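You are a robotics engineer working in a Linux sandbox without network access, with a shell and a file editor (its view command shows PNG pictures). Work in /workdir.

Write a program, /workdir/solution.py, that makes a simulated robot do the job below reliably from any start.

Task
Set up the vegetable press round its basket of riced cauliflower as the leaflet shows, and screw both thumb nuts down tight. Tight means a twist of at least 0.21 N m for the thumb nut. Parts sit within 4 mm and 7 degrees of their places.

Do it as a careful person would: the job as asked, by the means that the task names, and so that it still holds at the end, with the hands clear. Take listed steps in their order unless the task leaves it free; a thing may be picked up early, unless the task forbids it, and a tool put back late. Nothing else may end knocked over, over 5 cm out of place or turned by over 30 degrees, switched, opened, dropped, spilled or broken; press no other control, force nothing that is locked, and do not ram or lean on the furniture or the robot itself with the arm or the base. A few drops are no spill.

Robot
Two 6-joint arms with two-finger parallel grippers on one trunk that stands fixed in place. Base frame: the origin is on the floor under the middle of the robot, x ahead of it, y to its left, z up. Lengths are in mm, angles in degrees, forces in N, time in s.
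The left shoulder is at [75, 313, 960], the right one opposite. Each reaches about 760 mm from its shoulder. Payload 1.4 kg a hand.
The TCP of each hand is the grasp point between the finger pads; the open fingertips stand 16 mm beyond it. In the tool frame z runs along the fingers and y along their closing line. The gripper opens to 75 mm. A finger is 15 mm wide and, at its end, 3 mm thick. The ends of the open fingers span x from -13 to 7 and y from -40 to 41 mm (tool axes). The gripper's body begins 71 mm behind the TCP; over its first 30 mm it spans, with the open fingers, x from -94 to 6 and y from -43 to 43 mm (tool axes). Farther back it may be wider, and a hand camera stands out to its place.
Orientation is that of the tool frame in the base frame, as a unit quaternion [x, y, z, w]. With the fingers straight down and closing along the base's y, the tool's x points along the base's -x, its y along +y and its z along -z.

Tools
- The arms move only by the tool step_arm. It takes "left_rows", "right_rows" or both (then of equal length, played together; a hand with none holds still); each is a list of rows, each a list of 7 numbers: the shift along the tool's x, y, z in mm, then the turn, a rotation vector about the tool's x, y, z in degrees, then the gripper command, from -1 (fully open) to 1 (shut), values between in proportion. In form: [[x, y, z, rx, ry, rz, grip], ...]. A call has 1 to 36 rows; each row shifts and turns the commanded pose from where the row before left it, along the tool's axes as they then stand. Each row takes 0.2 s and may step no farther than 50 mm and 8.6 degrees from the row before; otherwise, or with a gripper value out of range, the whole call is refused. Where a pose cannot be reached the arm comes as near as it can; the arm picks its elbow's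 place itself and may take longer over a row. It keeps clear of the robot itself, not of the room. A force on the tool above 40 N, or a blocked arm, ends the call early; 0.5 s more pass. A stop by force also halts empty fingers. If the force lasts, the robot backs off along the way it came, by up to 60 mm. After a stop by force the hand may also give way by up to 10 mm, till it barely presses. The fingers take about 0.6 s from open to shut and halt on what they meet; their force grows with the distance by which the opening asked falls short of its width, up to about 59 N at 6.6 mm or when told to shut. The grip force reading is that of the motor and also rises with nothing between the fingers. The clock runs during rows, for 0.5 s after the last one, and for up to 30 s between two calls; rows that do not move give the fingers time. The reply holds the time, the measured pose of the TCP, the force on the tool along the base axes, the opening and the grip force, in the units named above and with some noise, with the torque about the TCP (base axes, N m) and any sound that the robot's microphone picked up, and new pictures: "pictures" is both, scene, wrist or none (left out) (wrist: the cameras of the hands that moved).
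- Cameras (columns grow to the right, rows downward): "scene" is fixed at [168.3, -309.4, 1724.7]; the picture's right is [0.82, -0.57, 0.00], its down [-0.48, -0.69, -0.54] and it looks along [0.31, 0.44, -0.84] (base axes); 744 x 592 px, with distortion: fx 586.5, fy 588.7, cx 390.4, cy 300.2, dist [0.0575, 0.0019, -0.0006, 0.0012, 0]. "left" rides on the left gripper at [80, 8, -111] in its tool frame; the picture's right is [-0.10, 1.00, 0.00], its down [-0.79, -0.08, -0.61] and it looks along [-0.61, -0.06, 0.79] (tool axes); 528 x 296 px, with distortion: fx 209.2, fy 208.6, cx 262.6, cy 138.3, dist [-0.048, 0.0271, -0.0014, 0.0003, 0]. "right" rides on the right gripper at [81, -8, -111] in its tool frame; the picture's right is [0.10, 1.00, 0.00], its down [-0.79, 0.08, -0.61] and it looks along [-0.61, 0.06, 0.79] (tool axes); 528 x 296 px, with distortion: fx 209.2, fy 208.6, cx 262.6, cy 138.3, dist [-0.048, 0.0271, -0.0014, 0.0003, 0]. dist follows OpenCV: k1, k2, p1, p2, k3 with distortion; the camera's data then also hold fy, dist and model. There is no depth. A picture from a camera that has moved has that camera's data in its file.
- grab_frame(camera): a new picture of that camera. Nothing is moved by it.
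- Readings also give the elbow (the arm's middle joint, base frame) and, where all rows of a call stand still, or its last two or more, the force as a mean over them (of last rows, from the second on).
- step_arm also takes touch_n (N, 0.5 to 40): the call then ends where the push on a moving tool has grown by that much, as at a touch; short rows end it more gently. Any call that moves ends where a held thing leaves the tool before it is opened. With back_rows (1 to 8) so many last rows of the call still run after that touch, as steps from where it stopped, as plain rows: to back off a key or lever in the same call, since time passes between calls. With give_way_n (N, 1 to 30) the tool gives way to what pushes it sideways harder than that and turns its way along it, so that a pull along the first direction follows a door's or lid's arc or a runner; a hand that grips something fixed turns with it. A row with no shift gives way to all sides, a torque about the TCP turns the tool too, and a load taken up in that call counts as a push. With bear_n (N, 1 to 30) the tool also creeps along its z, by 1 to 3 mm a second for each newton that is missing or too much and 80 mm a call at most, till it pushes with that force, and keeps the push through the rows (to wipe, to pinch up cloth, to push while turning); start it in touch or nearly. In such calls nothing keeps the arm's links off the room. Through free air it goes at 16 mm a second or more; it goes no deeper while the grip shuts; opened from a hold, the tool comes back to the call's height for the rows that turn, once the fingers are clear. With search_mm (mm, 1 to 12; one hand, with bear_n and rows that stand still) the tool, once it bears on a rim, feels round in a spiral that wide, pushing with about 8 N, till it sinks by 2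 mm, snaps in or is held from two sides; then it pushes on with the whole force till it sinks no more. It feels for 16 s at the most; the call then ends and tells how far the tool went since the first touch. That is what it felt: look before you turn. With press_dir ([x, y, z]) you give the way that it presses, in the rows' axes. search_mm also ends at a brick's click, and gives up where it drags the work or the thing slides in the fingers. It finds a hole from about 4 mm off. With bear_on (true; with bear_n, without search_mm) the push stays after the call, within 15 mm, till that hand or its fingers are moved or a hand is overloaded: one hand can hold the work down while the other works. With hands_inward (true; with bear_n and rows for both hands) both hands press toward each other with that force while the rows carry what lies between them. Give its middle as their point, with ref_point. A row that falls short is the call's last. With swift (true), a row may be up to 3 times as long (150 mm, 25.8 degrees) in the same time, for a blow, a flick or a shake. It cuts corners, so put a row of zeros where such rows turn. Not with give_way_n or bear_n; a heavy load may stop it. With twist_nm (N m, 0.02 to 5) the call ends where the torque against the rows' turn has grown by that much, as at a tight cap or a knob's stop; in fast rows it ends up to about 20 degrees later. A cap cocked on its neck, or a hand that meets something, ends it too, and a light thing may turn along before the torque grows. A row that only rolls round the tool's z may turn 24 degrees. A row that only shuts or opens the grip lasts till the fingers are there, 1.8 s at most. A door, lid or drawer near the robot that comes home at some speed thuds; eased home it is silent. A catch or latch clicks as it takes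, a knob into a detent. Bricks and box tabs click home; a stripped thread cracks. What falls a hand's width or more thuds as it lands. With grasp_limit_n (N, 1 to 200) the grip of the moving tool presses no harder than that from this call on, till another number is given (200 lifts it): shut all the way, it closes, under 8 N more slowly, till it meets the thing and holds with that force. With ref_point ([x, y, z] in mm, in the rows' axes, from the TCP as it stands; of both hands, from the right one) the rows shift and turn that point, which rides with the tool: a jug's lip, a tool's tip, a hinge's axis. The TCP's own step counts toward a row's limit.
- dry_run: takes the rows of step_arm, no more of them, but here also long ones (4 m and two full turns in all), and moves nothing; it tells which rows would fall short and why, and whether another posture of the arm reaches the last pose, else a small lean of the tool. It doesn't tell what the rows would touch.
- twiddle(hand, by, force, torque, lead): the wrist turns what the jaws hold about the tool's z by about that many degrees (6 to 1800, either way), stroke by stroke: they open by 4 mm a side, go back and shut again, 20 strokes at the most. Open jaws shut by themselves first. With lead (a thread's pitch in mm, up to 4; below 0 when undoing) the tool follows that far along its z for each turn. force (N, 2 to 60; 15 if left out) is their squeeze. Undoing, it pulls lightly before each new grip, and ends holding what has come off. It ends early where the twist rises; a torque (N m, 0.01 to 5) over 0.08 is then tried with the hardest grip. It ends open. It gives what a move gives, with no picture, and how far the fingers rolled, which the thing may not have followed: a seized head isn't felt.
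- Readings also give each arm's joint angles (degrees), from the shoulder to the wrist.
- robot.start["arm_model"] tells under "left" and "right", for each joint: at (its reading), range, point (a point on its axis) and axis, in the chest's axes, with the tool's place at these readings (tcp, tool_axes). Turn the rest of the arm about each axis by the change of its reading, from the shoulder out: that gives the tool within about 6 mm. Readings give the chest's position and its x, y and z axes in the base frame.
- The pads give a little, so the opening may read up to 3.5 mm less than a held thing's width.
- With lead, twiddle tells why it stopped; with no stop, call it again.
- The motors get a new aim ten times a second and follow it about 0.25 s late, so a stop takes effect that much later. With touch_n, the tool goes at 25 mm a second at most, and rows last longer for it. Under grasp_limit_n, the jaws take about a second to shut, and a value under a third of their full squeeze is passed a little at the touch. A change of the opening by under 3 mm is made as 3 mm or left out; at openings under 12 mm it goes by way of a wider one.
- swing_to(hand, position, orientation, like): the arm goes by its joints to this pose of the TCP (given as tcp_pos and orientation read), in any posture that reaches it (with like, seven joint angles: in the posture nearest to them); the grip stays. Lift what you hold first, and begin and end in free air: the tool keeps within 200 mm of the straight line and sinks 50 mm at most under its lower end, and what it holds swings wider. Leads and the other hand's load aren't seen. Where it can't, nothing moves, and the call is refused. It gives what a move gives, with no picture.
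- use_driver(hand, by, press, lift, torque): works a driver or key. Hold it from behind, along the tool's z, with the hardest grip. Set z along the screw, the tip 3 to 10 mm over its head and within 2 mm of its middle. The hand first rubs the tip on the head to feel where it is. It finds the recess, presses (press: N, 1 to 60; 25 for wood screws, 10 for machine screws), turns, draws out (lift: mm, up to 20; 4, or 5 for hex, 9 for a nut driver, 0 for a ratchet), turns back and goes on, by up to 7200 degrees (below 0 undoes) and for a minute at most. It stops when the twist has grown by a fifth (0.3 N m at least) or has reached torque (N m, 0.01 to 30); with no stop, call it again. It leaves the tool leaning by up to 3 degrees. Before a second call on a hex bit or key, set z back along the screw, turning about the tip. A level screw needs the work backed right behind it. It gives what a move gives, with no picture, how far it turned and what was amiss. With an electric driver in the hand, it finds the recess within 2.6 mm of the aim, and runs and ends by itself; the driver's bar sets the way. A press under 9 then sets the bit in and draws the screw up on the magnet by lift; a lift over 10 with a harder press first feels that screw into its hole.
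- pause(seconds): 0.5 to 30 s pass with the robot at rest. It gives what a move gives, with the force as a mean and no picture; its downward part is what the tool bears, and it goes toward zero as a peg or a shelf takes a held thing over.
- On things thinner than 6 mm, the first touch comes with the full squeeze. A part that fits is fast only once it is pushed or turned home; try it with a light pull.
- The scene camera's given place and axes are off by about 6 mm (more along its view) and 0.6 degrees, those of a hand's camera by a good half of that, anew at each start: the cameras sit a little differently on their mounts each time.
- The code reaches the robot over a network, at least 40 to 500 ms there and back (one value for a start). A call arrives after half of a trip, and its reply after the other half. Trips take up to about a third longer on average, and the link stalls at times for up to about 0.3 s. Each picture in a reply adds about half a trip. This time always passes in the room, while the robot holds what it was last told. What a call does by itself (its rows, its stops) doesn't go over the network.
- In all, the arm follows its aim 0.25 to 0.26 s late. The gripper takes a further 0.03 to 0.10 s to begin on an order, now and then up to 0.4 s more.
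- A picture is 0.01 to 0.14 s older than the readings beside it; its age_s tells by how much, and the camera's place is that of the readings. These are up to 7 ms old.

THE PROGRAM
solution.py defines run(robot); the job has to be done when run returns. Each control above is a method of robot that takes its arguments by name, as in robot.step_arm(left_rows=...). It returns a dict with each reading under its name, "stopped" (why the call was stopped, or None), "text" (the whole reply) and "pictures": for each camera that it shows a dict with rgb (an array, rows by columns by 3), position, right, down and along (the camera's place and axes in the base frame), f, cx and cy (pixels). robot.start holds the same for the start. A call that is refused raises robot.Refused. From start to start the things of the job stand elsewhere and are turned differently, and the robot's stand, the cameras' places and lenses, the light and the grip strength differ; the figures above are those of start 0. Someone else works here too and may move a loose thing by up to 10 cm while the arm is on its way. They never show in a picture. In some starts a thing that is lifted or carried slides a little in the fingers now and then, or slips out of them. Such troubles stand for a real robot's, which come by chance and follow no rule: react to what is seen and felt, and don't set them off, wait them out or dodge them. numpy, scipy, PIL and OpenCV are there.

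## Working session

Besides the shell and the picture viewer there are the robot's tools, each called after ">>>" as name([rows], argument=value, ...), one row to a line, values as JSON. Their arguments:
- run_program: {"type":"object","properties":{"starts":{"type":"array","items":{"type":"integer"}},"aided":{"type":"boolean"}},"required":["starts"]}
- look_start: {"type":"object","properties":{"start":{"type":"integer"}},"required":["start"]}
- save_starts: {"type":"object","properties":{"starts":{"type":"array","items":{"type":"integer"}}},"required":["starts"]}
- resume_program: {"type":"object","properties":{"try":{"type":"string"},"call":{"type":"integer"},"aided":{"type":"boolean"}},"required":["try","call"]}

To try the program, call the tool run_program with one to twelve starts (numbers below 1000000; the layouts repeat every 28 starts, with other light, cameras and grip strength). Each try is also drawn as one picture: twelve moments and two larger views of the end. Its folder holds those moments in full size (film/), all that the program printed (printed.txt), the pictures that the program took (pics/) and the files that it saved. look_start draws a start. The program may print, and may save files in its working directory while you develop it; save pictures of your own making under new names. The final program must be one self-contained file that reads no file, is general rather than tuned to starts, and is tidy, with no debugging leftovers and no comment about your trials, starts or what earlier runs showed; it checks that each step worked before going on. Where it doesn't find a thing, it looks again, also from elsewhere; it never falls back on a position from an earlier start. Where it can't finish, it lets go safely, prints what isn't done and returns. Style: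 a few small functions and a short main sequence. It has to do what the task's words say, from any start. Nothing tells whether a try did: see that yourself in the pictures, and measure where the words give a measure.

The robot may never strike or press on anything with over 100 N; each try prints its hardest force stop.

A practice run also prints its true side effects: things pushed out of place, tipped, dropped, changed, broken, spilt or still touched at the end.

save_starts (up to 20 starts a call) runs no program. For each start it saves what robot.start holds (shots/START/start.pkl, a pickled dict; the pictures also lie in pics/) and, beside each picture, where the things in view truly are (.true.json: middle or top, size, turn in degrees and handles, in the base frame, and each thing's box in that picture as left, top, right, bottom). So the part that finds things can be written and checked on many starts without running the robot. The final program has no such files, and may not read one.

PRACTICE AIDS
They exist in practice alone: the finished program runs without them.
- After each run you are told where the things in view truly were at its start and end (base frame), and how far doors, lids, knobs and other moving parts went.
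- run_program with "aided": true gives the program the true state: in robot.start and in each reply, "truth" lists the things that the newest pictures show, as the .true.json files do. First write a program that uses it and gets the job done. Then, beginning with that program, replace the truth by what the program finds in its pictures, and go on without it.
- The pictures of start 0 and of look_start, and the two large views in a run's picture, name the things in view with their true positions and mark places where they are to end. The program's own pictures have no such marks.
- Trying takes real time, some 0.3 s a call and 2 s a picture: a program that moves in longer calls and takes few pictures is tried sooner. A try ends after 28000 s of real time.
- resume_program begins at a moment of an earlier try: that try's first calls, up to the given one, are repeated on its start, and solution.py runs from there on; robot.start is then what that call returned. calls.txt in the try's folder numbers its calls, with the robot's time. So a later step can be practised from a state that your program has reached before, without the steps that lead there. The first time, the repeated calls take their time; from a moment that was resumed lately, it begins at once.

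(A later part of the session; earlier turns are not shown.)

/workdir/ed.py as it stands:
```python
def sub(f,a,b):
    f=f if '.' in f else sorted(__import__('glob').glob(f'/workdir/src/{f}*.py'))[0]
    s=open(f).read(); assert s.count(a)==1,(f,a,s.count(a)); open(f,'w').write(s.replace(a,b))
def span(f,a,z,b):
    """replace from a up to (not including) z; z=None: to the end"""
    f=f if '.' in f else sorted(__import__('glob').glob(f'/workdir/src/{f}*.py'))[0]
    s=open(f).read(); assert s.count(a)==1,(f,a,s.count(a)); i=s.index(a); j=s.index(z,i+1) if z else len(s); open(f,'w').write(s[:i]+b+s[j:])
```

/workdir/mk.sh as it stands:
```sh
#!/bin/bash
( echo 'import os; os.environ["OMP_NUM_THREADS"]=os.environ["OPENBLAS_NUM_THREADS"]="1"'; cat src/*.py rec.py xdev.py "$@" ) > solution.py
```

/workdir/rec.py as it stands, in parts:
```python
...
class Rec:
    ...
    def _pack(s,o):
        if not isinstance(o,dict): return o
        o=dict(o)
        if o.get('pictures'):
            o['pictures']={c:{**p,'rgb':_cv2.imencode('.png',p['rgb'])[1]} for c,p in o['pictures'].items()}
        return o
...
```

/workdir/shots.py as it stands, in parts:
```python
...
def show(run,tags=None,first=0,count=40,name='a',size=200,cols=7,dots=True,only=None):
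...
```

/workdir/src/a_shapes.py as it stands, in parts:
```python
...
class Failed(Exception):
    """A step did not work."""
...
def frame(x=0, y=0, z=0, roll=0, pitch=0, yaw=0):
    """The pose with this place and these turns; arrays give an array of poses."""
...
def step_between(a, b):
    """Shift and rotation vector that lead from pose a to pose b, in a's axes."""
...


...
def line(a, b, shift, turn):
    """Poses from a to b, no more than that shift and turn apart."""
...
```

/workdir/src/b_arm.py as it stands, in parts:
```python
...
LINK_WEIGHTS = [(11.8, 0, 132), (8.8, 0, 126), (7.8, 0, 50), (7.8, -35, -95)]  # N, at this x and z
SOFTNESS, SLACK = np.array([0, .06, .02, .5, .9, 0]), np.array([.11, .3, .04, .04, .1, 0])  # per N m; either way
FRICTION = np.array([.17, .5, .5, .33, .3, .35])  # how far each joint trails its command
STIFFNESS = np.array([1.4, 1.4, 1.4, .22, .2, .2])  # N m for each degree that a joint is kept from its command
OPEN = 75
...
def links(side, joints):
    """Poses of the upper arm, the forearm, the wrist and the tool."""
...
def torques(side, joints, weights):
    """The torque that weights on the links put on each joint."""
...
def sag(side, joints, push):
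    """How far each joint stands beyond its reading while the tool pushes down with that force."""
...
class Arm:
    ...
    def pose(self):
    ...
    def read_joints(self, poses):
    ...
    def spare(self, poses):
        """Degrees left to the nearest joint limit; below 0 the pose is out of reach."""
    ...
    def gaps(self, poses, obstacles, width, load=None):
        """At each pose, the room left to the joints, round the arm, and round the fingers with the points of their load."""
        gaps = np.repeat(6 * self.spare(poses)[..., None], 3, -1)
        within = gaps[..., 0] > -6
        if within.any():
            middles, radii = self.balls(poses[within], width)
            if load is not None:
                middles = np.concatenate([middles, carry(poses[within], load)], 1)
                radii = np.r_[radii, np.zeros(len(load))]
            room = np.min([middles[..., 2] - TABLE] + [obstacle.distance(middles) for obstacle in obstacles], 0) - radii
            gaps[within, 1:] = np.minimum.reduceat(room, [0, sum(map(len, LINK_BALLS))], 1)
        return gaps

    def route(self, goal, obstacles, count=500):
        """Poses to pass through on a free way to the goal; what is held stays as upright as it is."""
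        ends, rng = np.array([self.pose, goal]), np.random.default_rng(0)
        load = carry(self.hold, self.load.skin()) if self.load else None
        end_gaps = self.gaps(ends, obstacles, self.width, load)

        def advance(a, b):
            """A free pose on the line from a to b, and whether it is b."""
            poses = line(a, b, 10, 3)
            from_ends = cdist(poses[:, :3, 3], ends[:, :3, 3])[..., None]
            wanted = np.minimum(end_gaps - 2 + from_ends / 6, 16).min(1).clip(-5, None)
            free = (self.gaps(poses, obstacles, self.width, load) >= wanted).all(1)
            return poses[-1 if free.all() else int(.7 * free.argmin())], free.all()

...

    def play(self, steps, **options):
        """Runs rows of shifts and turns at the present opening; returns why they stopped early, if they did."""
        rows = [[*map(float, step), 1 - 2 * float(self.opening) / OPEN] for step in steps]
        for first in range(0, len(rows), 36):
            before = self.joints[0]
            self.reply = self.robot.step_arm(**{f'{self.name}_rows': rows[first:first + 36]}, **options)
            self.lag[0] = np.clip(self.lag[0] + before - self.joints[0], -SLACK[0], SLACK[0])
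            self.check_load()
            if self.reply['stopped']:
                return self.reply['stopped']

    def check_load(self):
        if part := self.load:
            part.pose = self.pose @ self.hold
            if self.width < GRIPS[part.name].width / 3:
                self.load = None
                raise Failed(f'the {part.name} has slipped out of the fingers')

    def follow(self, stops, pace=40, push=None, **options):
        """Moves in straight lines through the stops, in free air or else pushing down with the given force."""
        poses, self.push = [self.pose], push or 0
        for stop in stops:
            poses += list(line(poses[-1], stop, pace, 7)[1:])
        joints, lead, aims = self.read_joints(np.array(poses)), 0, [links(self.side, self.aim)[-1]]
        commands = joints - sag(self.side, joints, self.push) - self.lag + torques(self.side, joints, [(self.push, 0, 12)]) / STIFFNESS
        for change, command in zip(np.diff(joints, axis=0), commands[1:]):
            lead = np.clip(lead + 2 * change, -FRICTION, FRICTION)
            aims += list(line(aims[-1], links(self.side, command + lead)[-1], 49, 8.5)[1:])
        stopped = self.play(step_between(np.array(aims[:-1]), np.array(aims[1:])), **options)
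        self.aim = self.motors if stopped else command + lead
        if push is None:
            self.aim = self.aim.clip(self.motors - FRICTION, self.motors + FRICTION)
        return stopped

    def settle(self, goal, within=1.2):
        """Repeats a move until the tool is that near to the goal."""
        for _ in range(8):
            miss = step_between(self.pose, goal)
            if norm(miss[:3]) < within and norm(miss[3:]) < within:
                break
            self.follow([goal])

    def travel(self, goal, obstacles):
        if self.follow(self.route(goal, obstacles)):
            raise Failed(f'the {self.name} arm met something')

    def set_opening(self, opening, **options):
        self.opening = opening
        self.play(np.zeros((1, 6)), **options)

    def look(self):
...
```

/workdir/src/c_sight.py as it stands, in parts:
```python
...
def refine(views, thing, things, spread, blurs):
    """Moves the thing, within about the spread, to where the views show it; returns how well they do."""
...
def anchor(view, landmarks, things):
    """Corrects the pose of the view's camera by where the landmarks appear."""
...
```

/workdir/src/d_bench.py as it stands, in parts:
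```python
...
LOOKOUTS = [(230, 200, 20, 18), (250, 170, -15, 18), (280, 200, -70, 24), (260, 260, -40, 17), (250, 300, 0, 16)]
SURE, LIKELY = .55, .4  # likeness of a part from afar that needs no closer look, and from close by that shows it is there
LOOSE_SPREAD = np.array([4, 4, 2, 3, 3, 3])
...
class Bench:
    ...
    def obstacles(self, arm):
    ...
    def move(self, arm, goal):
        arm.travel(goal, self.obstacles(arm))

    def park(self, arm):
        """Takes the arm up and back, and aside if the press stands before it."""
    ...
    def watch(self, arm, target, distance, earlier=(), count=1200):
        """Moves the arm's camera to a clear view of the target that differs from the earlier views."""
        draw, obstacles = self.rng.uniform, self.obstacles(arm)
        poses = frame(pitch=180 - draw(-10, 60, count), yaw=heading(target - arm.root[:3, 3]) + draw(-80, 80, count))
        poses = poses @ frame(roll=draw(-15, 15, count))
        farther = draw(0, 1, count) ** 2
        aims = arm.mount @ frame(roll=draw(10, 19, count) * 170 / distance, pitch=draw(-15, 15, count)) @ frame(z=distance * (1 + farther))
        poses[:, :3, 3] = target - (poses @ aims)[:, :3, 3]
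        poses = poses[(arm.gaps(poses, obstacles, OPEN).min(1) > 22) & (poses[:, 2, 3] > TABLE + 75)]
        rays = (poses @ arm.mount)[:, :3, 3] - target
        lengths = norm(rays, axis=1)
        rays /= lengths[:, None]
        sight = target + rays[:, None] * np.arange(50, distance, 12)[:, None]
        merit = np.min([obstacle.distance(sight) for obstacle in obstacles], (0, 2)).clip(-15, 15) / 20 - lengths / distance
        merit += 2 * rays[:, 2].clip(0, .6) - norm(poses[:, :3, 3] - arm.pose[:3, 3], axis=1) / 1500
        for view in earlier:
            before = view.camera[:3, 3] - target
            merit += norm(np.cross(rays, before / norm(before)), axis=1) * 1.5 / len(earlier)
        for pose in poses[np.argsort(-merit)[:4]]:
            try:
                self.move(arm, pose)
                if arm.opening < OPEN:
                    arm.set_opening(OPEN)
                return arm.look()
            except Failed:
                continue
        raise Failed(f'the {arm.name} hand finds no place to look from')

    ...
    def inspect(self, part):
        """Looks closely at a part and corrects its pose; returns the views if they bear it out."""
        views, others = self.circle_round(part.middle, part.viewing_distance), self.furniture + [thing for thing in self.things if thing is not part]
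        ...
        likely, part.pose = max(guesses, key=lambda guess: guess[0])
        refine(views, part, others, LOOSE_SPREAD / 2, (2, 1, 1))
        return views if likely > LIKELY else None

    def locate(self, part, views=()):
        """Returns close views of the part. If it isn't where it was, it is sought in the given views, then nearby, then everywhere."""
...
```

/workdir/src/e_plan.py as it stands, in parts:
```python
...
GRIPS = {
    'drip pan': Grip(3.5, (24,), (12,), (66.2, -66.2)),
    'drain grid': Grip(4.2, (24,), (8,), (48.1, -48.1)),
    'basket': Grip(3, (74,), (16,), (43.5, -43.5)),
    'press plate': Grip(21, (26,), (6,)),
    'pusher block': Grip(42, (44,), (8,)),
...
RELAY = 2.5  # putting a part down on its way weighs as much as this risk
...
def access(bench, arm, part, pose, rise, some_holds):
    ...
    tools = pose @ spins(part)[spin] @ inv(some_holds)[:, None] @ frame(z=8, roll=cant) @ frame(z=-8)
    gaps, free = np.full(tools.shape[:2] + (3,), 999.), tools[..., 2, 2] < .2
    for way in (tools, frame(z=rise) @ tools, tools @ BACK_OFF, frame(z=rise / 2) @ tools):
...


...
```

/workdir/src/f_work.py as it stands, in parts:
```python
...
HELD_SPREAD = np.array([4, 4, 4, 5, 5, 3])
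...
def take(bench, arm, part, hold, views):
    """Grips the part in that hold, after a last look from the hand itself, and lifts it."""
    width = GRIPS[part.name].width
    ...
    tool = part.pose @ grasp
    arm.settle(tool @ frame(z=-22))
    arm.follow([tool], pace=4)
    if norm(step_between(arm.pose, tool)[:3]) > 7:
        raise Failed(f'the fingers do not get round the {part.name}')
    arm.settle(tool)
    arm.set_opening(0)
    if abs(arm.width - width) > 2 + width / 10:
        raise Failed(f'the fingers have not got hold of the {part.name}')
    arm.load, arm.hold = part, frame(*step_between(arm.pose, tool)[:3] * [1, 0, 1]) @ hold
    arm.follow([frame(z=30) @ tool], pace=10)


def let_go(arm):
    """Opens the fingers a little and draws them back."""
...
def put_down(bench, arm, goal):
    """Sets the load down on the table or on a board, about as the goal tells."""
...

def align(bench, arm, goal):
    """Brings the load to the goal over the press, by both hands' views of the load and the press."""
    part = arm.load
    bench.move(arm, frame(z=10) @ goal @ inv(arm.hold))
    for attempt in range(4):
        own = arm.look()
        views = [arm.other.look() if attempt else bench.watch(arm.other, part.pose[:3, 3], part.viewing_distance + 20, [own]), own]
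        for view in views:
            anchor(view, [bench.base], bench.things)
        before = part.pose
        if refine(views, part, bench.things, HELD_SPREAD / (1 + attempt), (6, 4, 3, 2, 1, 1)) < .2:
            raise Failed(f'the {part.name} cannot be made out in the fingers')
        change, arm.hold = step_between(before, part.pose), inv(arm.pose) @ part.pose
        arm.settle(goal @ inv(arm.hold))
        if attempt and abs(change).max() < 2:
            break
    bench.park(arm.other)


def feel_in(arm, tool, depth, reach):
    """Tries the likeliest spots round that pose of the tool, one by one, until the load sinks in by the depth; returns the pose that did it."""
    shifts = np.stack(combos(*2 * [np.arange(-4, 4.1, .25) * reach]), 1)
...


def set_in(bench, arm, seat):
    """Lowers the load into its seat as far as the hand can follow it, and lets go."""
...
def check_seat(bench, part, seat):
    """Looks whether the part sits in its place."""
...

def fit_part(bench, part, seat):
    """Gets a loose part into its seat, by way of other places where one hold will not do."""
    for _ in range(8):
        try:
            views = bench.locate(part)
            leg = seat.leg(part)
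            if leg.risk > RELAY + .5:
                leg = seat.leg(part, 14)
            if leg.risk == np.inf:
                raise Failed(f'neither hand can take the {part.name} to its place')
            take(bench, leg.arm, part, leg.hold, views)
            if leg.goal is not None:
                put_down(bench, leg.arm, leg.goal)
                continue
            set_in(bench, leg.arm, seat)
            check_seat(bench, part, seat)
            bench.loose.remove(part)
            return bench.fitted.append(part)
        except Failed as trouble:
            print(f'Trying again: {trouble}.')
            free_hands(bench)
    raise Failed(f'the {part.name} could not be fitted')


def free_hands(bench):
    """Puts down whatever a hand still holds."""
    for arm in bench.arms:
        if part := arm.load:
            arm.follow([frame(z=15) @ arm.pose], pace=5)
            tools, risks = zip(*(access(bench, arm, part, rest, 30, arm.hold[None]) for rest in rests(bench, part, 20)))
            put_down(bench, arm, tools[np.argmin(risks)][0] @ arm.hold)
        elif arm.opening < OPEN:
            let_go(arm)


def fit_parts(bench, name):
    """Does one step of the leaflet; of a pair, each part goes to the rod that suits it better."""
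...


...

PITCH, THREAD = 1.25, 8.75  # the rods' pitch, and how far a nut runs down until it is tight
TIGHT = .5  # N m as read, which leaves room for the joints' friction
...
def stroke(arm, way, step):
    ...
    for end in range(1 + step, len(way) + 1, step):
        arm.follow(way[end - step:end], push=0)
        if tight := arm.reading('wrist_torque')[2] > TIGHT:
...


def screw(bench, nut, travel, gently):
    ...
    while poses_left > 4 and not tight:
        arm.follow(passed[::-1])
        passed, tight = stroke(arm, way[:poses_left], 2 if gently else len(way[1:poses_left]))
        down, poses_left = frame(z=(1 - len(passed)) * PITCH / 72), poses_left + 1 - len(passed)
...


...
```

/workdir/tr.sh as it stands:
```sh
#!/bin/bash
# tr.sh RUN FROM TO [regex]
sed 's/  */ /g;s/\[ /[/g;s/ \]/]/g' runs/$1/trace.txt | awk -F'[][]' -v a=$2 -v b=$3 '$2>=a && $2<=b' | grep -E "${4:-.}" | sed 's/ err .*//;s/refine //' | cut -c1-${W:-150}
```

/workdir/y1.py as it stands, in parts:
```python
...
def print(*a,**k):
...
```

View /workdir/v/a.png

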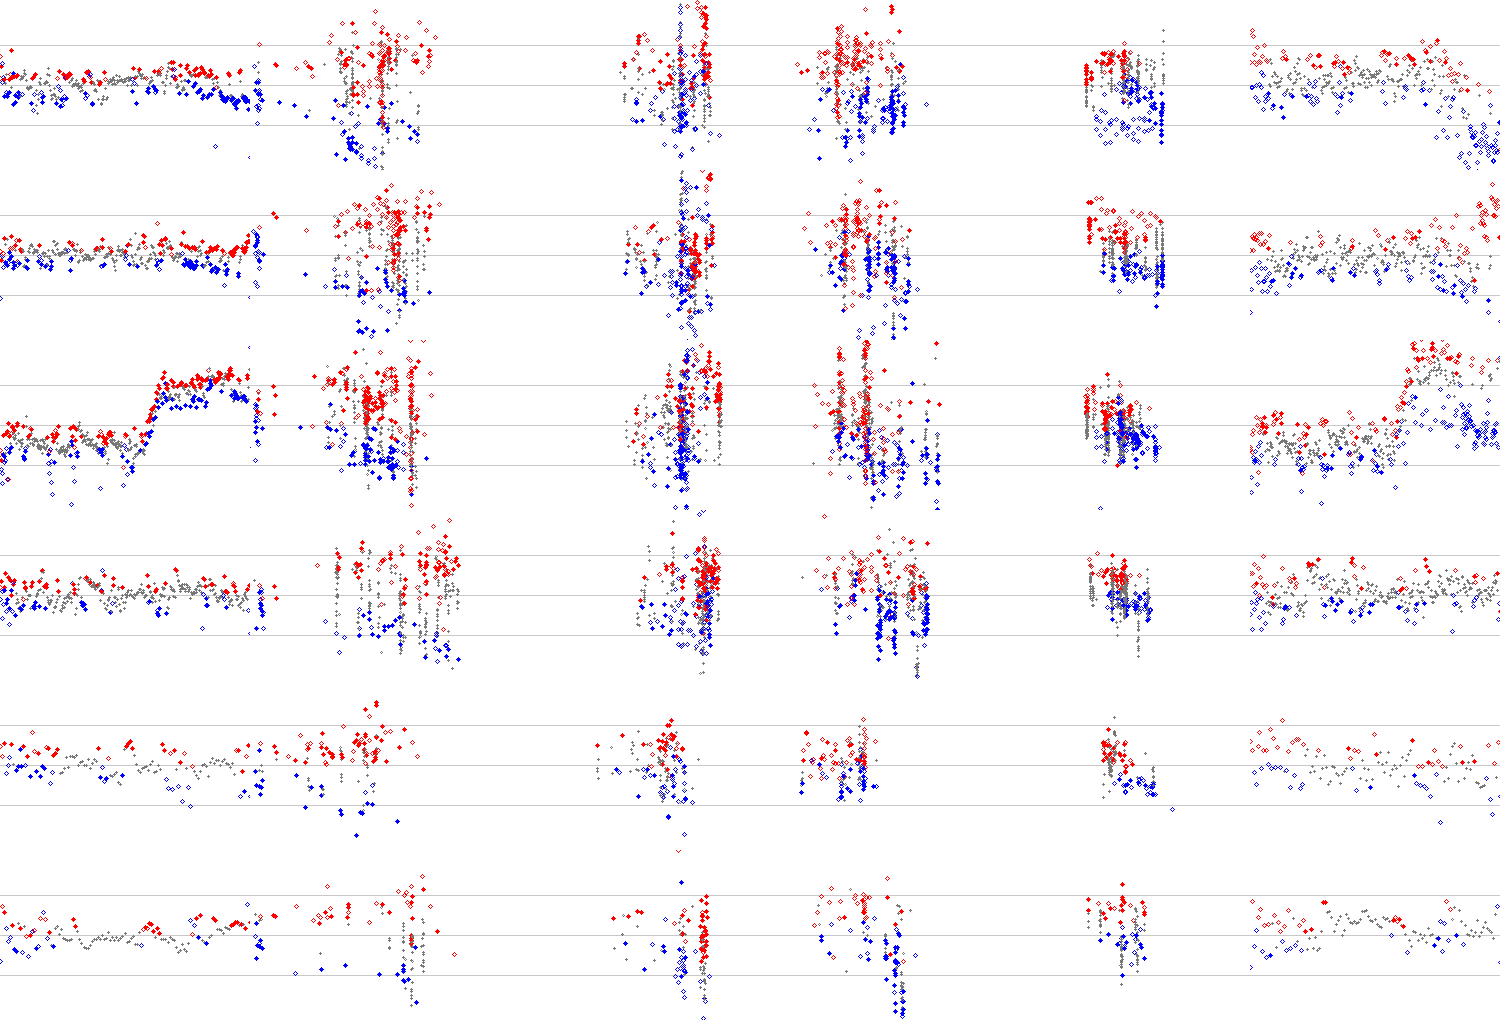

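```bash
cd /workdir && python3 - <<'E'
from ed import *
sub('b',"FRICTION = np.array([.17, .5, .5, .33, .3, .35])  # how far each joint trails its command","FRICTION = np.array([.18, .2, .2, .27, .3, .35])  # how far each joint trails its command when it bears no weight")
span('b',"    def play(self","    def settle(",'''    def play(self, steps, **options):
        """Runs rows of shifts and turns at the present opening; returns why they stopped early, if they did."""
        rows = [[*map(float, step), 1 - 2 * float(self.opening) / OPEN] for step in steps]
        for first in range(0, len(rows), 36):
            before = self.joints[0]
            self.reply = self.robot.step_arm(**{f'{self.name}_rows': rows[first:first + 36]}, **options)
            self.lag[0] = np.clip(self.lag[0] + before - self.joints[0], -SLACK[0], SLACK[0])
            if self.reply['stopped']:
                return self.reply['stopped']

    def check_load(self):
        if part := self.load:
            part.pose = self.pose @ self.hold
            if self.width < GRIPS[part.name].width / 3:
                self.load = None
                raise Failed(f'the {part.name} has slipped out of the fingers')

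    def follow(self, stops, pace=40, push=None):
        """Moves in straight lines through the stops, in free air or else pushing down with the given force."""
        poses, self.push = [self.pose], push or 0
        for stop in stops:
            poses += list(line(poses[-1], stop, pace, 7.6)[1:])
        joints, lead, aims = self.read_joints(np.array(poses)), 0, [links(self.side, self.aim)[-1]]
        commands = joints - sag(self.side, joints, self.push) - self.lag + torques(self.side, joints, [(self.push, 0, 12)]) / STIFFNESS
        frictions = FRICTION + .08 * abs(torques(self.side, joints, LINK_WEIGHTS)) / STIFFNESS
        for change, command, friction in zip(np.diff(joints, axis=0), commands[1:], frictions[1:]):
            lead = np.clip(lead + 3 * change, -friction, friction)
            aims += list(line(aims[-1], links(self.side, command + lead)[-1], 49, 8.5)[1:])
        stopped = self.play(step_between(np.array(aims[:-1]), np.array(aims[1:])))
        self.aim = self.motors if stopped else command + lead
        if push is None:
            self.aim = self.aim.clip(self.motors - friction, self.motors + friction)
        self.check_load()
        if stopped:
            raise Failed(f'the {self.name} arm has met something')

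''')
span('b',"    def travel(","    def set_opening(","")
sub('b',"""    def set_opening(self, opening, **options):
        self.opening = opening
        self.play(np.zeros((1, 6)), **options)""","""    def set_opening(self, opening):
        if opening != self.opening:
            self.opening = opening
            self.play(np.zeros((1, 6)))""")
sub('d',"""                if arm.opening < OPEN:
                    arm.set_opening(OPEN)
""","""                arm.set_opening(OPEN)
""")
sub('d',"arm.travel(goal, self.obstacles(arm))","arm.follow(arm.route(goal, self.obstacles(arm)))")
sub('b',"within = gaps[..., 0] > -6","within = gaps[..., 0] > -30")
sub('b',"end_gaps = self.gaps(ends, obstacles, self.width, load)","end_gaps = self.gaps(ends, obstacles, self.width, load).clip([[-99], [-4]])")
sub('b',"from_ends / 6, 16).min(1).clip(-5, None)","from_ends / 6, 16).min(1)")
sub('e',"tools[..., 2, 2] < .2","(tools[..., 2, 2] < .2) & (arm.spare(tools) > 1)")
sub('d',"""        refine(views, part, others, LOOSE_SPREAD / 2, (2, 1, 1))
        return views if likely > LIKELY else None""","""        return views if likely + refine(views, part, others, LOOSE_SPREAD / 2, (2, 1, 1)) > .7 else None""")
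sub('d',"SURE, LIKELY = .55, .4  # likeness of a part from afar that needs no closer look, and from close by that shows it is there","SURE = .52  # the likeness of a part from afar that needs no closer look")
sub('f',"""    if norm(step_between(arm.pose, tool)[:3]) > 7:
        raise Failed(f'the fingers do not get round the {part.name}')
    arm.settle(tool)
""","""    arm.settle(tool)
    if norm(step_between(arm.pose, tool)[:3]) > 4.5:
        raise Failed(f'the fingers do not get round the {part.name}')
""")
sub('f',"arm.settle(tool @ frame(z=-22))","arm.settle(tool @ frame(z=-22), 2)")
sub('f',"if abs(arm.width - width) > 2 + width / 10:","if not .85 * width - 1.5 < arm.width < width + 5:")
span('f',"def align(","def feel_in(",'''def align(bench, arm, goal):
    """Brings the load to the goal over the press, by both hands' views of the load and the press."""
    part, earlier, match = arm.load, [], 0
    bench.move(arm, frame(z=10) @ goal @ inv(arm.hold))
    for attempt in range(4):
        own = arm.look()
        views = [arm.other.look() if match > .25 else bench.watch(arm.other, part.pose[:3, 3], part.viewing_distance + 20, earlier + [own]), own]
        for view in views:
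            anchor(view, [bench.base], bench.things)
        match, earlier = refine(views, part, bench.things, HELD_SPREAD / (2 if match > .25 else 1), (6, 4, 3, 2, 1, 1)), earlier + views[:1]
        change = abs(step_between(arm.pose @ arm.hold, part.pose)).max()
        if match > .25:
            arm.hold = inv(arm.pose) @ part.pose
            if attempt and change < 2.5:
                break
            arm.settle(goal @ inv(arm.hold), 2)
    part.pose = arm.pose @ arm.hold
    bench.park(arm.other)


''')
span('f',"def fit_part(","def fit_parts(",'''def fit_part(bench, part, seat):
    """Gets a loose part into its seat, by way of other places where one hold will not do."""
    for _ in range(10):
        origin = part.pose
        try:
            views = bench.locate(part)
            leg, origin = seat.leg(part), part.pose
            if leg.risk > RELAY + .5:
                leg = seat.leg(part, 14)
            if leg.risk == np.inf:
                raise Failed(f'neither hand can take the {part.name} to its place')
            origin = take(bench, leg.arm, part, leg.hold, views)
            if leg.goal is not None:
                put_down(bench, leg.arm, leg.goal)
                continue
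            set_in(bench, leg.arm, seat)
            check_seat(bench, part, seat)
            bench.loose.remove(part)
            return bench.fitted.append(part)
        except Failed as trouble:
            print(f'Trying again: {trouble}.')
            free_hands(bench, origin)
    raise Failed(f'the {part.name} could not be fitted')


def free_hands(bench, origin):
    """Puts back what a hand still holds, and draws the fingers back from what they were about to take."""
    for arm in bench.arms:
        if arm.load:
            arm.follow([frame(z=15) @ arm.pose], pace=5)
            put_down(bench, arm, origin)
        elif arm.opening < OPEN:
            let_go(arm)


''')
sub('f','''after a last look from the hand itself, and lifts it."""''','''after a last look from the hand itself, and lifts it; returns where it lay."""''')
sub('f',"""    arm.follow([frame(z=30) @ tool], pace=10)
""","""    arm.follow([frame(z=30) @ tool], pace=10)
    return tool @ hold
""")
sub('f',"PITCH, THREAD = 1.25, 8.75","PITCH, THREAD = 1.25, 8.3")
sub('f',"2 if gently else","1 if gently else")
sub('f',"arm.follow(way[end - step:end], push=0)","arm.follow(way[end - step:end][::-3][::-1], push=0)")
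sub('f',"arm.follow(passed[::-1])","arm.follow(passed[::3][::-1])")
sub('rec.py',"_cv2.imencode('.png',p['rgb'])[1]","_cv2.imencode('.png',p['rgb'][:210])[1]")
E
./mk.sh y1.py
```

```text
(no output)
```

>>> run_program(starts=[18,24,25,15])

```text
start 18: the program ran to its end; ended at 1222 s after 617 calls; force stops 1, the hardest at 48 N; side effects: none; picture: runs/028_start18/film.png
truly, at the start (base frame, mm): press base middle [457.0, 143.0, 857.0], turned -89.0 degrees; drip pan middle [508.0, 493.0, 760.0], turned -89.0 degrees; drain grid middle [323.0, 529.0, 760.0], turned 22.0 degrees; press basket middle [643.0, -66.0, 777.0], turned 39.0 degrees; press plate middle [370.0, -148.0, 765.0], turned -89.0 degrees; pusher block middle [325.0, 407.0, 778.0], turned 130.0 degrees; cross bar middle [596.0, -321.0, 749.0], turned 30.0 degrees; spring middle [561.0, 276.0, 748.0], turned -88.0 degrees; spring collar middle [489.0, 294.0, 749.0], turned 159.0 degrees; spring middle [565.0, -162.0, 766.0], turned -105.0 degrees; spring collar middle [459.0, -27.0, 752.0], turned 149.0 degrees; thumb nut middle [406.0, 282.0, 756.0], turned 1.0 degrees; thumb nut middle [409.0, -25.0, 758.0], turned -177.0 degrees; parts board middle [435.0, -153.0, 751.0], turned -89.0 degrees; parts board middle [429.0, 437.0, 751.0], turned -89.0 degrees
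truly, at the end (base frame, mm): press base middle [457.0, 143.0, 857.0], turned -89.0 degrees; drip pan middle [456.0, 142.0, 782.0], turned -149.0 degrees; drain grid middle [457.0, 143.0, 786.0], turned -87.0 degrees; press basket middle [458.0, 144.0, 817.0], turned 57.0 degrees; press plate middle [459.0, 142.0, 847.0], turned -22.0 degrees; pusher block middle [459.0, 142.0, 870.0], turned 58.0 degrees; cross bar middle [596.0, -321.0, 749.0], turned 30.0 degrees; spring middle [561.0, 276.0, 748.0], turned -88.0 degrees; spring collar middle [489.0, 294.0, 749.0], turned 158.0 degrees; spring middle [565.0, -162.0, 766.0], turned -105.0 degrees; spring collar middle [459.0, -27.0, 752.0], turned 149.0 degrees; thumb nut middle [406.0, 282.0, 756.0], turned 1.0 degrees; thumb nut middle [409.0, -25.0, 758.0], turned -177.0 degrees; parts board middle [429.0, 437.0, 751.0], turned -89.0 degrees; parts board middle [434.0, -153.0, 751.0], turned -89.0 degrees
[435] Trying again: the fingers have not got hold of the cross bar.
[450] Trying again: neither hand can take the cross bar to its place.
[470] Trying again: the fingers have not got hold of the cross bar.
[477] Trying again: neither hand can take the cross bar to its place.
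[496] Trying again: the cross bar is no longer where it was.
[559] Trying again: the fingers have not got hold of the cross bar.
[580] Trying again: the fingers have not got hold of the cross bar.
[587] Trying again: neither hand can take the cross bar to its place.
[591] Trying again: neither hand can take the cross bar to its place.
[614] Trying again: the fingers have not got hold of the cross bar.
[616] Not done: the cross bar could not be fitted.

start 24: the program ran to its end; ended at 1836 s after 1136 calls; force stops 0; side effects: none; picture: runs/028_start24/film.png
truly, at the start (base frame, mm): press base middle [434.0, 165.0, 857.0], turned -91.0 degrees; drip pan middle [496.0, 514.0, 760.0], turned -91.0 degrees; drain grid middle [278.0, 555.0, 760.0], turned 102.0 degrees; press basket middle [493.0, -145.0, 785.0], turned -128.0 degrees; press plate middle [339.0, -124.0, 765.0], turned -91.0 degrees; pusher block middle [265.0, 435.0, 778.0], turned 130.0 degrees; cross bar middle [323.0, -273.0, 755.0], turned -175.0 degrees; spring middle [587.0, 317.0, 758.0], turned 11.0 degrees; spring collar middle [462.0, 332.0, 752.0], turned 164.0 degrees; spring middle [590.0, -8.0, 758.0], turned 16.0 degrees; spring collar middle [427.0, -12.0, 752.0], turned 116.0 degrees; thumb nut middle [318.0, 358.0, 758.0], turned 12.0 degrees; thumb nut middle [375.0, 27.0, 756.0], turned -170.0 degrees; parts board middle [415.0, 460.0, 751.0], turned -91.0 degrees; parts board middle [404.0, -130.0, 751.0], turned -91.0 degrees
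truly, at the end (base frame, mm): press base middle [434.0, 165.0, 857.0], turned -91.0 degrees; drip pan middle [434.0, 164.0, 782.0], turned -169.0 degrees; drain grid middle [435.0, 164.0, 785.0], turned -10.0 degrees; press basket middle [434.0, 163.0, 816.0], turned -55.0 degrees; press plate middle [434.0, 163.0, 846.0], turned -26.0 degrees; pusher block middle [434.0, 163.0, 869.0], turned 16.0 degrees; cross bar middle [434.0, 164.0, 908.0], turned 88.0 degrees; spring middle [435.0, 259.0, 934.0], turned 29.0 degrees; spring collar middle [436.0, 259.0, 957.0], turned -165.0 degrees; spring middle [433.0, 70.0, 935.0], turned 23.0 degrees; spring collar middle [432.0, 69.0, 957.0], turned 80.0 degrees; thumb nut middle [436.0, 260.0, 972.0], turned 151.0 degrees; thumb nut middle [433.0, 70.0, 972.0], turned 102.0 degrees; parts board middle [415.0, 460.0, 751.0], turned -91.0 degrees; parts board middle [404.0, -130.0, 751.0], turned -91.0 degrees
[644] Trying again: neither hand can take the thumb nut to its place.
[651] Trying again: the thumb nut is no longer where it was.
[660] Trying again: the thumb nut is no longer where it was.
[669] Trying again: the thumb nut is no longer where it was.
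[1135] done

start 25: the program ran to its end; ended at 2468 s after 1155 calls; force stops 0; side effects: none; picture: runs/028_start25/film.png
truly, at the start (base frame, mm): press base middle [433.0, 54.0, 857.0], turned -94.0 degrees; drip pan middle [531.0, 410.0, 760.0], turned -96.0 degrees; drain grid middle [353.0, 511.0, 760.0], turned 18.0 degrees; press basket middle [495.0, -237.0, 785.0], turned -122.0 degrees; press plate middle [318.0, -211.0, 765.0], turned -96.0 degrees; pusher block middle [306.0, 372.0, 778.0], turned -87.0 degrees; cross bar middle [331.0, -361.0, 756.0], turned 162.0 degrees; spring middle [616.0, 284.0, 748.0], turned -5.0 degrees; spring collar middle [494.0, 257.0, 752.0], turned 118.0 degrees; spring middle [580.0, -112.0, 758.0], turned 27.0 degrees; spring collar middle [302.0, -85.0, 752.0], turned -63.0 degrees; thumb nut middle [400.0, 223.0, 754.0], turned -28.0 degrees; thumb nut middle [247.0, -106.0, 758.0], turned 74.0 degrees; parts board middle [382.0, -223.0, 751.0], turned -96.0 degrees; parts board middle [445.0, 364.0, 751.0], turned -96.0 degrees
truly, at the end (base frame, mm): press base middle [433.0, 54.0, 857.0], turned -94.0 degrees; drip pan middle [432.0, 54.0, 782.0], turned 87.0 degrees; drain grid middle [433.0, 54.0, 786.0], turned -38.0 degrees; press basket middle [433.0, 53.0, 817.0], turned -33.0 degrees; press plate middle [434.0, 53.0, 847.0], turned 175.0 degrees; pusher block middle [434.0, 52.0, 870.0], turned 164.0 degrees; cross bar middle [433.0, 54.0, 909.0], turned -94.0 degrees; spring middle [616.0, 284.0, 748.0], turned -5.0 degrees; spring collar middle [494.0, 257.0, 752.0], turned 118.0 degrees; spring middle [425.0, -41.0, 936.0], turned 42.0 degrees; spring collar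 middle [362.0, -150.0, 752.0], turned -56.0 degrees; thumb nut middle [400.0, 223.0, 754.0], turned -28.0 degrees; thumb nut middle [247.0, -106.0, 758.0], turned 74.0 degrees; parts board middle [382.0, -223.0, 751.0], turned -96.0 degrees; parts board middle [445.0, 364.0, 751.0], turned -96.0 degrees
[469] Trying again: the spring is no longer where it was.
[564] Trying again: the spring is not to be found.
[660] Trying again: the spring is not to be found.
[676] Trying again: the spring is no longer where it was.
[770] Trying again: the spring is not to be found.
[864] Trying again: the spring is not to be found.
[960] Trying again: the spring is not to be found.
[967] Trying again: the spring is no longer where it was.
[1062] Trying again: the spring is not to be found.
[1154] Trying again: the spring is not to be found.
[1154] Not done: the spring could not be fitted.

start 15: the program ran to its end; ended at 1592 s after 952 calls; force stops 0; side effects: none; picture: runs/028_start15/film.png
truly, at the start (base frame, mm): press base middle [316.0, 176.0, 857.0], turned -1.0 degrees; drip pan middle [452.0, 538.0, 760.0], turned -88.0 degrees; drain grid middle [254.0, 551.0, 760.0], turned 94.0 degrees; press basket middle [576.0, -124.0, 782.0], turned -166.0 degrees; press plate middle [325.0, -119.0, 765.0], turned -89.0 degrees; pusher block middle [232.0, 390.0, 778.0], turned -25.0 degrees; cross bar middle [392.0, -222.0, 757.0], turned 1.0 degrees; spring middle [481.0, 407.0, 766.0], turned 149.0 degrees; spring collar middle [413.0, 353.0, 752.0], turned -180.0 degrees; spring middle [573.0, -9.0, 748.0], turned 95.0 degrees; spring collar middle [330.0, 16.0, 750.0], turned -140.0 degrees; thumb nut middle [366.0, 358.0, 758.0], turned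 -168.0 degrees; thumb nut middle [234.0, -7.0, 758.0], turned 61.0 degrees; parts board middle [390.0, -122.0, 751.0], turned -89.0 degrees; parts board middle [374.0, 481.0, 751.0], turned -88.0 degrees
truly, at the end (base frame, mm): press base middle [316.0, 176.0, 857.0], turned -1.0 degrees; drip pan middle [317.0, 176.0, 782.0], turned 169.0 degrees; drain grid middle [315.0, 175.0, 785.0], turned 48.0 degrees; press basket middle [315.0, 175.0, 816.0], turned -113.0 degrees; press plate middle [316.0, 175.0, 846.0], turned -109.0 degrees; pusher block middle [317.0, 175.0, 869.0], turned -137.0 degrees; cross bar middle [316.0, 176.0, 908.0], turned -2.0 degrees; spring middle [410.0, 174.0, 934.0], turned 100.0 degrees; spring collar middle [411.0, 173.0, 957.0], turned -163.0 degrees; spring middle [220.0, 178.0, 935.0], turned 93.0 degrees; spring collar middle [221.0, 178.0, 957.0], turned -106.0 degrees; thumb nut middle [221.0, 178.0, 972.0], turned -143.0 degrees; thumb nut middle [411.0, 173.0, 972.0], turned 33.0 degrees; parts board middle [374.0, 481.0, 751.0], turned -88.0 degrees; parts board middle [390.0, -122.0, 751.0], turned -89.0 degrees
[329] Trying again: the cross bar has slipped out of the fingers.
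[951] done
```

```bash
cd /workdir; ./tr.sh 028_start18 60 90 'cross bar';./tr.sh 028_start18 340 620 'take|Try|width|spot|!' | cut -c1-110 | head -50; python3 - <<'E'
from shots import *
show('028_start18',None,0,24,size=220,cols=6,only=['cross bar'])
E
```

```text
[64] spot cross bar 30 13732 0.36 [352. 135. 765.] 3
[354] spot pusher block 2 1500 0.8 [316. 405. 779.] 2
[354] take pusher block left tilt 15 [318. 407. 779.] 1
[357] take 0.56 [0.3 0.55 0.73] d [0.1 1.8 -1.9] [0.9 -0.8 0.1] lean 0.2
[365] width 40.6 [-0.6 0. -0.5]
[427] spot cross bar 2 1500 0.35 [232. 487. 756.] 4
[427] take cross bar left tilt -15 [232. 488. 757.] 4
[430] take 0.44 [0.22 0.49 0.73] d [1.7 0.6 0.3] [-0.3 -0.1 0.1] lean 3.8
[435] Trying again: the fingers have not got hold of the cross bar.
[442] spot cross bar 2 1500 0.32 [228. 469. 765.] 9
[446] spot cross bar 2 13732 0.34 [237. 511. 750.] 2
[450] spot cross bar 2 1500 0.31 [269. 494. 760.] 6
[450] Trying again: neither hand can take the cross bar to its place.
[454] spot cross bar 2 1500 0.27 [249. 513. 758.] 1
[458] spot cross bar 2 13732 0.32 [243. 428. 750.] 3
[462] spot cross bar 2 1500 0.45 [247. 420. 762.] 7
[462] take cross bar left tilt 30 [248. 420. 762.] 8
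[465] take 0.29 [0.5 0.05 0.25] d [-1.4 -0.1 0.4] [0.1 0.3 0.3] lean 7.8
[470] Trying again: the fingers have not got hold of the cross bar.
[477] spot cross bar 2 1500 0.33 [415. 285. 757.] 3
[477] Trying again: neither hand can take the cross bar to its place.
[481] spot cross bar 2 1500 0.28 [432. 290. 765.] 5
[485] spot cross bar 2 13732 0.27 [438. 287. 759.] 2
[489] spot cross bar 2 1500 0.27 [562. 394. 766.] 5
[489] spot cross bar 2 13630 0.29 [380. 315. 763.] 7
[493] spot cross bar 2 1500 0.36 [246. 412. 761.] 2
[493] take cross bar left tilt -15 [248. 412. 762.] 2
[496] take 0.32 [0.45 0.22 -0.02] d [-0.3 -0.1 0.4] [-1.3 -0.5 -0.2] lean 3.0
[496] Trying again: the cross bar is no longer where it was.
[502] spot cross bar 2 1500 0.33 [235. 436. 754.] 7
[506] spot cross bar 2 13732 0.45 [433. 286. 757.] 4
[510] spot cross bar 2 1500 0.26 [437. 289. 762.] 3
[510] spot cross bar 2 13631 0.45 [432. 285. 758.] 5
[514] spot cross bar 2 1500 0.25 [378. 289. 761.] 1
[540] spot cross bar 12 13547 0.47 [234. 440. 757.] 5
[544] spot cross bar 2 1500 0.41 [236. 454. 749.] 0
[544] take cross bar left tilt -15 [236. 454. 749.] 1
[547] take 0.49 [0.42 0.43 0.65] d [-0.8 0.2 -0.4] [-0.2 -1.4 -0.3] lean 0.7
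[559] Trying again: the fingers have not got hold of the cross bar.
[566] spot cross bar 2 1500 0.36 [244. 441. 750.] 3
[566] take cross bar left tilt -15 [243. 441. 749.] 4
[569] take 0.31 [0.45 0.17 0.28] d [0.4 0.4 -0.5] [-0. -0.1 0.] lean 4.3
[580] ! ['stops so far: 1, the hardest at 48 N', 'stopped in row 1 (left hand): the force on the tool passed i
[580] Trying again: the fingers have not got hold of the cross bar.
[581] ! ['stops so far: 1, the hardest at 48 N']
[582] ! ['stops so far: 1, the hardest at 48 N']
[583] ! ['stops so far: 1, the hardest at 48 N']
[584] ! ['stops so far: 1, the hardest at 48 N']
[585] ! ['stops so far: 1, the hardest at 48 N']
[586] ! ['stops so far: 1, the hardest at 48 N']
[587] ! ['stops so far: 1, the hardest at 48 N']
56 shots
```

View /workdir/v/a.png

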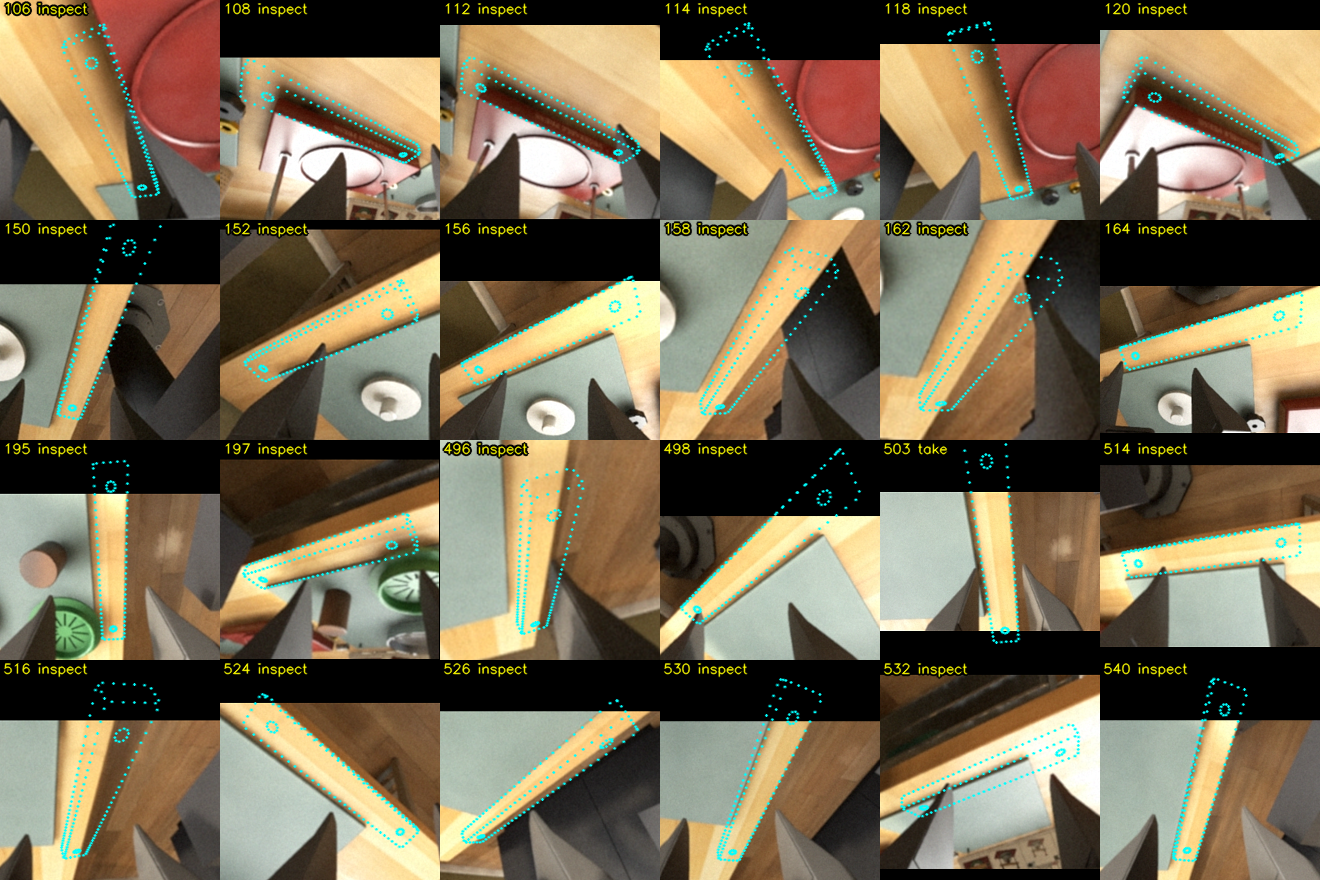

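```bash
cd /workdir && ./tr.sh 028_start25 60 100 'spot spring';./tr.sh 028_start25 455 570 'take|Try|width|spot|!' | cut -c1-110 | head -24; ./tr.sh 028_start24 636 760 'take|Try|width|spot|!|lower|align'; python3 - <<'E'
from shots import *
show('028_start25',['take','inspect'],0,14,size=190,cols=7,only=['spring'],name='b')
show('028_start24',['take','align'],0,14,size=190,cols=7,only=['thumb nut'],name='c')
cv2.imwrite('v/a.png',np.vstack([cv2.imread(f'v/{i}.png') for i in 'bc']))
E
```

```text
[64] spot spring 30 13478 0.48 [571. -110. 759.] 4
[64] spot spring 30 13478 0.38 [612. 286. 750.] 94
[86] spot spring 2 1500 0.61 [569. -109. 758.] 2
[91] spot spring 2 1500 0.49 [608. 287. 750.] 96
[91] spot spring 30 13478 0.38 [613. 286. 750.] 96
[95] spot spring 2 1500 0.49 [607. 287. 749.] 93
[466] spot spring 2 1500 0.46 [612. 285. 750.] 93
[466] take spring left tilt -50 [612. 286. 750.] 93
[469] take 0.19 [0.26 0.23 0.04] d [-0.2 -0.2 0.4] [0.3 -0. -0.] lean 92.8
[469] Trying again: the spring is no longer where it was.
[475] spot spring 2 1500 0.43 [607. 286. 751.] 99
[479] spot spring 2 13478 0.37 [604. 286. 750.] 85
[483] spot spring 2 1500 0.44 [602. 286. 749.] 87
[483] spot spring 2 13376 0.28 [404. 245. 767.] 10
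[487] spot spring 2 1500 0.28 [355. 225. 756.] 118
[513] spot spring 12 13274 0.32 [284. -86. 768.] 18
[517] spot spring 2 1500 0.3 [285. -79. 768.] 35
[517] spot spring 12 13169 0.35 [203. -341. 767.] 27
[521] spot spring 2 1500 0.19 [212. -288. 767.] 15
[521] spot spring 12 13068 0.33 [483. 246. 767.] 30
[526] spot spring 2 1500 0.27 [488. 254. 767.] 33
[552] spot spring 12 12966 0.24 [590. 377. 759.] 100
[556] spot spring 2 1500 0.38 [610. 289. 751.] 97
[556] spot spring 12 12953 0.25 [605. 147. 754.] 67
[560] spot spring 2 1500 0.25 [597. 149. 756.] 121
[560] spot spring 12 12851 0.25 [597. 434. 757.] 93
[564] spot spring 2 1500 0.3 [638. 384. 753.] 74
[564] spot spring 12 12749 0.27 [146. -294. 757.] 56
[564] Trying again: the spring is not to be found.
[569] spot spring 2 1500 0.16 [216. -248. 767.] 7
[639] spot thumb nut 2 13731 0.39 [175. -31. 756.] 91
[644] spot thumb nut 2 1500 0.47 [253. -40. 759.] 68
[644] Trying again: neither hand can take the thumb nut to its place.
[648] spot thumb nut 2 1500 0.44 [244. -113. 760.] 74
[648] take thumb nut right tilt 50 [244. -114. 760.] 74
[651] take 0.2 [0. 0.37 -0.02] d [0.2 -0.6 -0.1] [-0.3 0.2 -0.] lean 74.6
[651] Trying again: the thumb nut is no longer where it was.
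[657] spot thumb nut 2 1500 0.42 [261. -70. 761.] 43
[657] take thumb nut right tilt -60 [262. -70. 762.] 45
[660] take 0.34 [0.11 0.56 0.08] d [1.8 0.2 1.5] [-0.2 0.3 0.] lean 45.3
[660] Trying again: the thumb nut is no longer where it was.
[666] spot thumb nut 2 1500 0.39 [217. -108. 753.] 33
[666] take thumb nut right tilt -60 [217. -108. 753.] 33
[669] take 0.32 [0.02 0.55 0.06] d [1. -0.1 0.5] [-0.2 -0. -0.] lean 33.2
[669] Trying again: the thumb nut is no longer where it was.
[675] spot thumb nut 2 1500 0.41 [200. -68. 755.] 91
[679] spot thumb nut 2 13731 0.52 [376. 26. 761.] 48
[684] spot thumb nut 2 1500 0.47 [376. 23. 756.] 91
[684] take thumb nut left tilt -60 [376. 23. 755.] 90
[687] take 0.29 [0.3 0.23 0.29] d [-0.1 -0.1 0.4] [-0.3 -1.4 -0.] lean 88.3
[700] width 32.5 [2.8 0. -0.1]
[704] align 0.5 [0.37 0.51] d [-1.3 -2.4 2.3] [4. -5.3 -0.] lean 5.5
[712] align 0.44 [0.27 0.51] d [-0.2 0.5 -0.3] [-0.1 -1.4 0.] lean 1.6
[719] lower feel_in 8.1 left 7.5 3 calls [-0.8 1.1 7.8] [432.9 67. 977.3]
[734] lower feel_in 9.0 left 2.4 7 calls [-1. 0.3 2.5] [433.5 65.1 972.]
[738] lower set_in 3.3 left 2.3 3 calls [0. -0.5 2.5] [433.5 64.6 972.]
146 shots
13 shots
```

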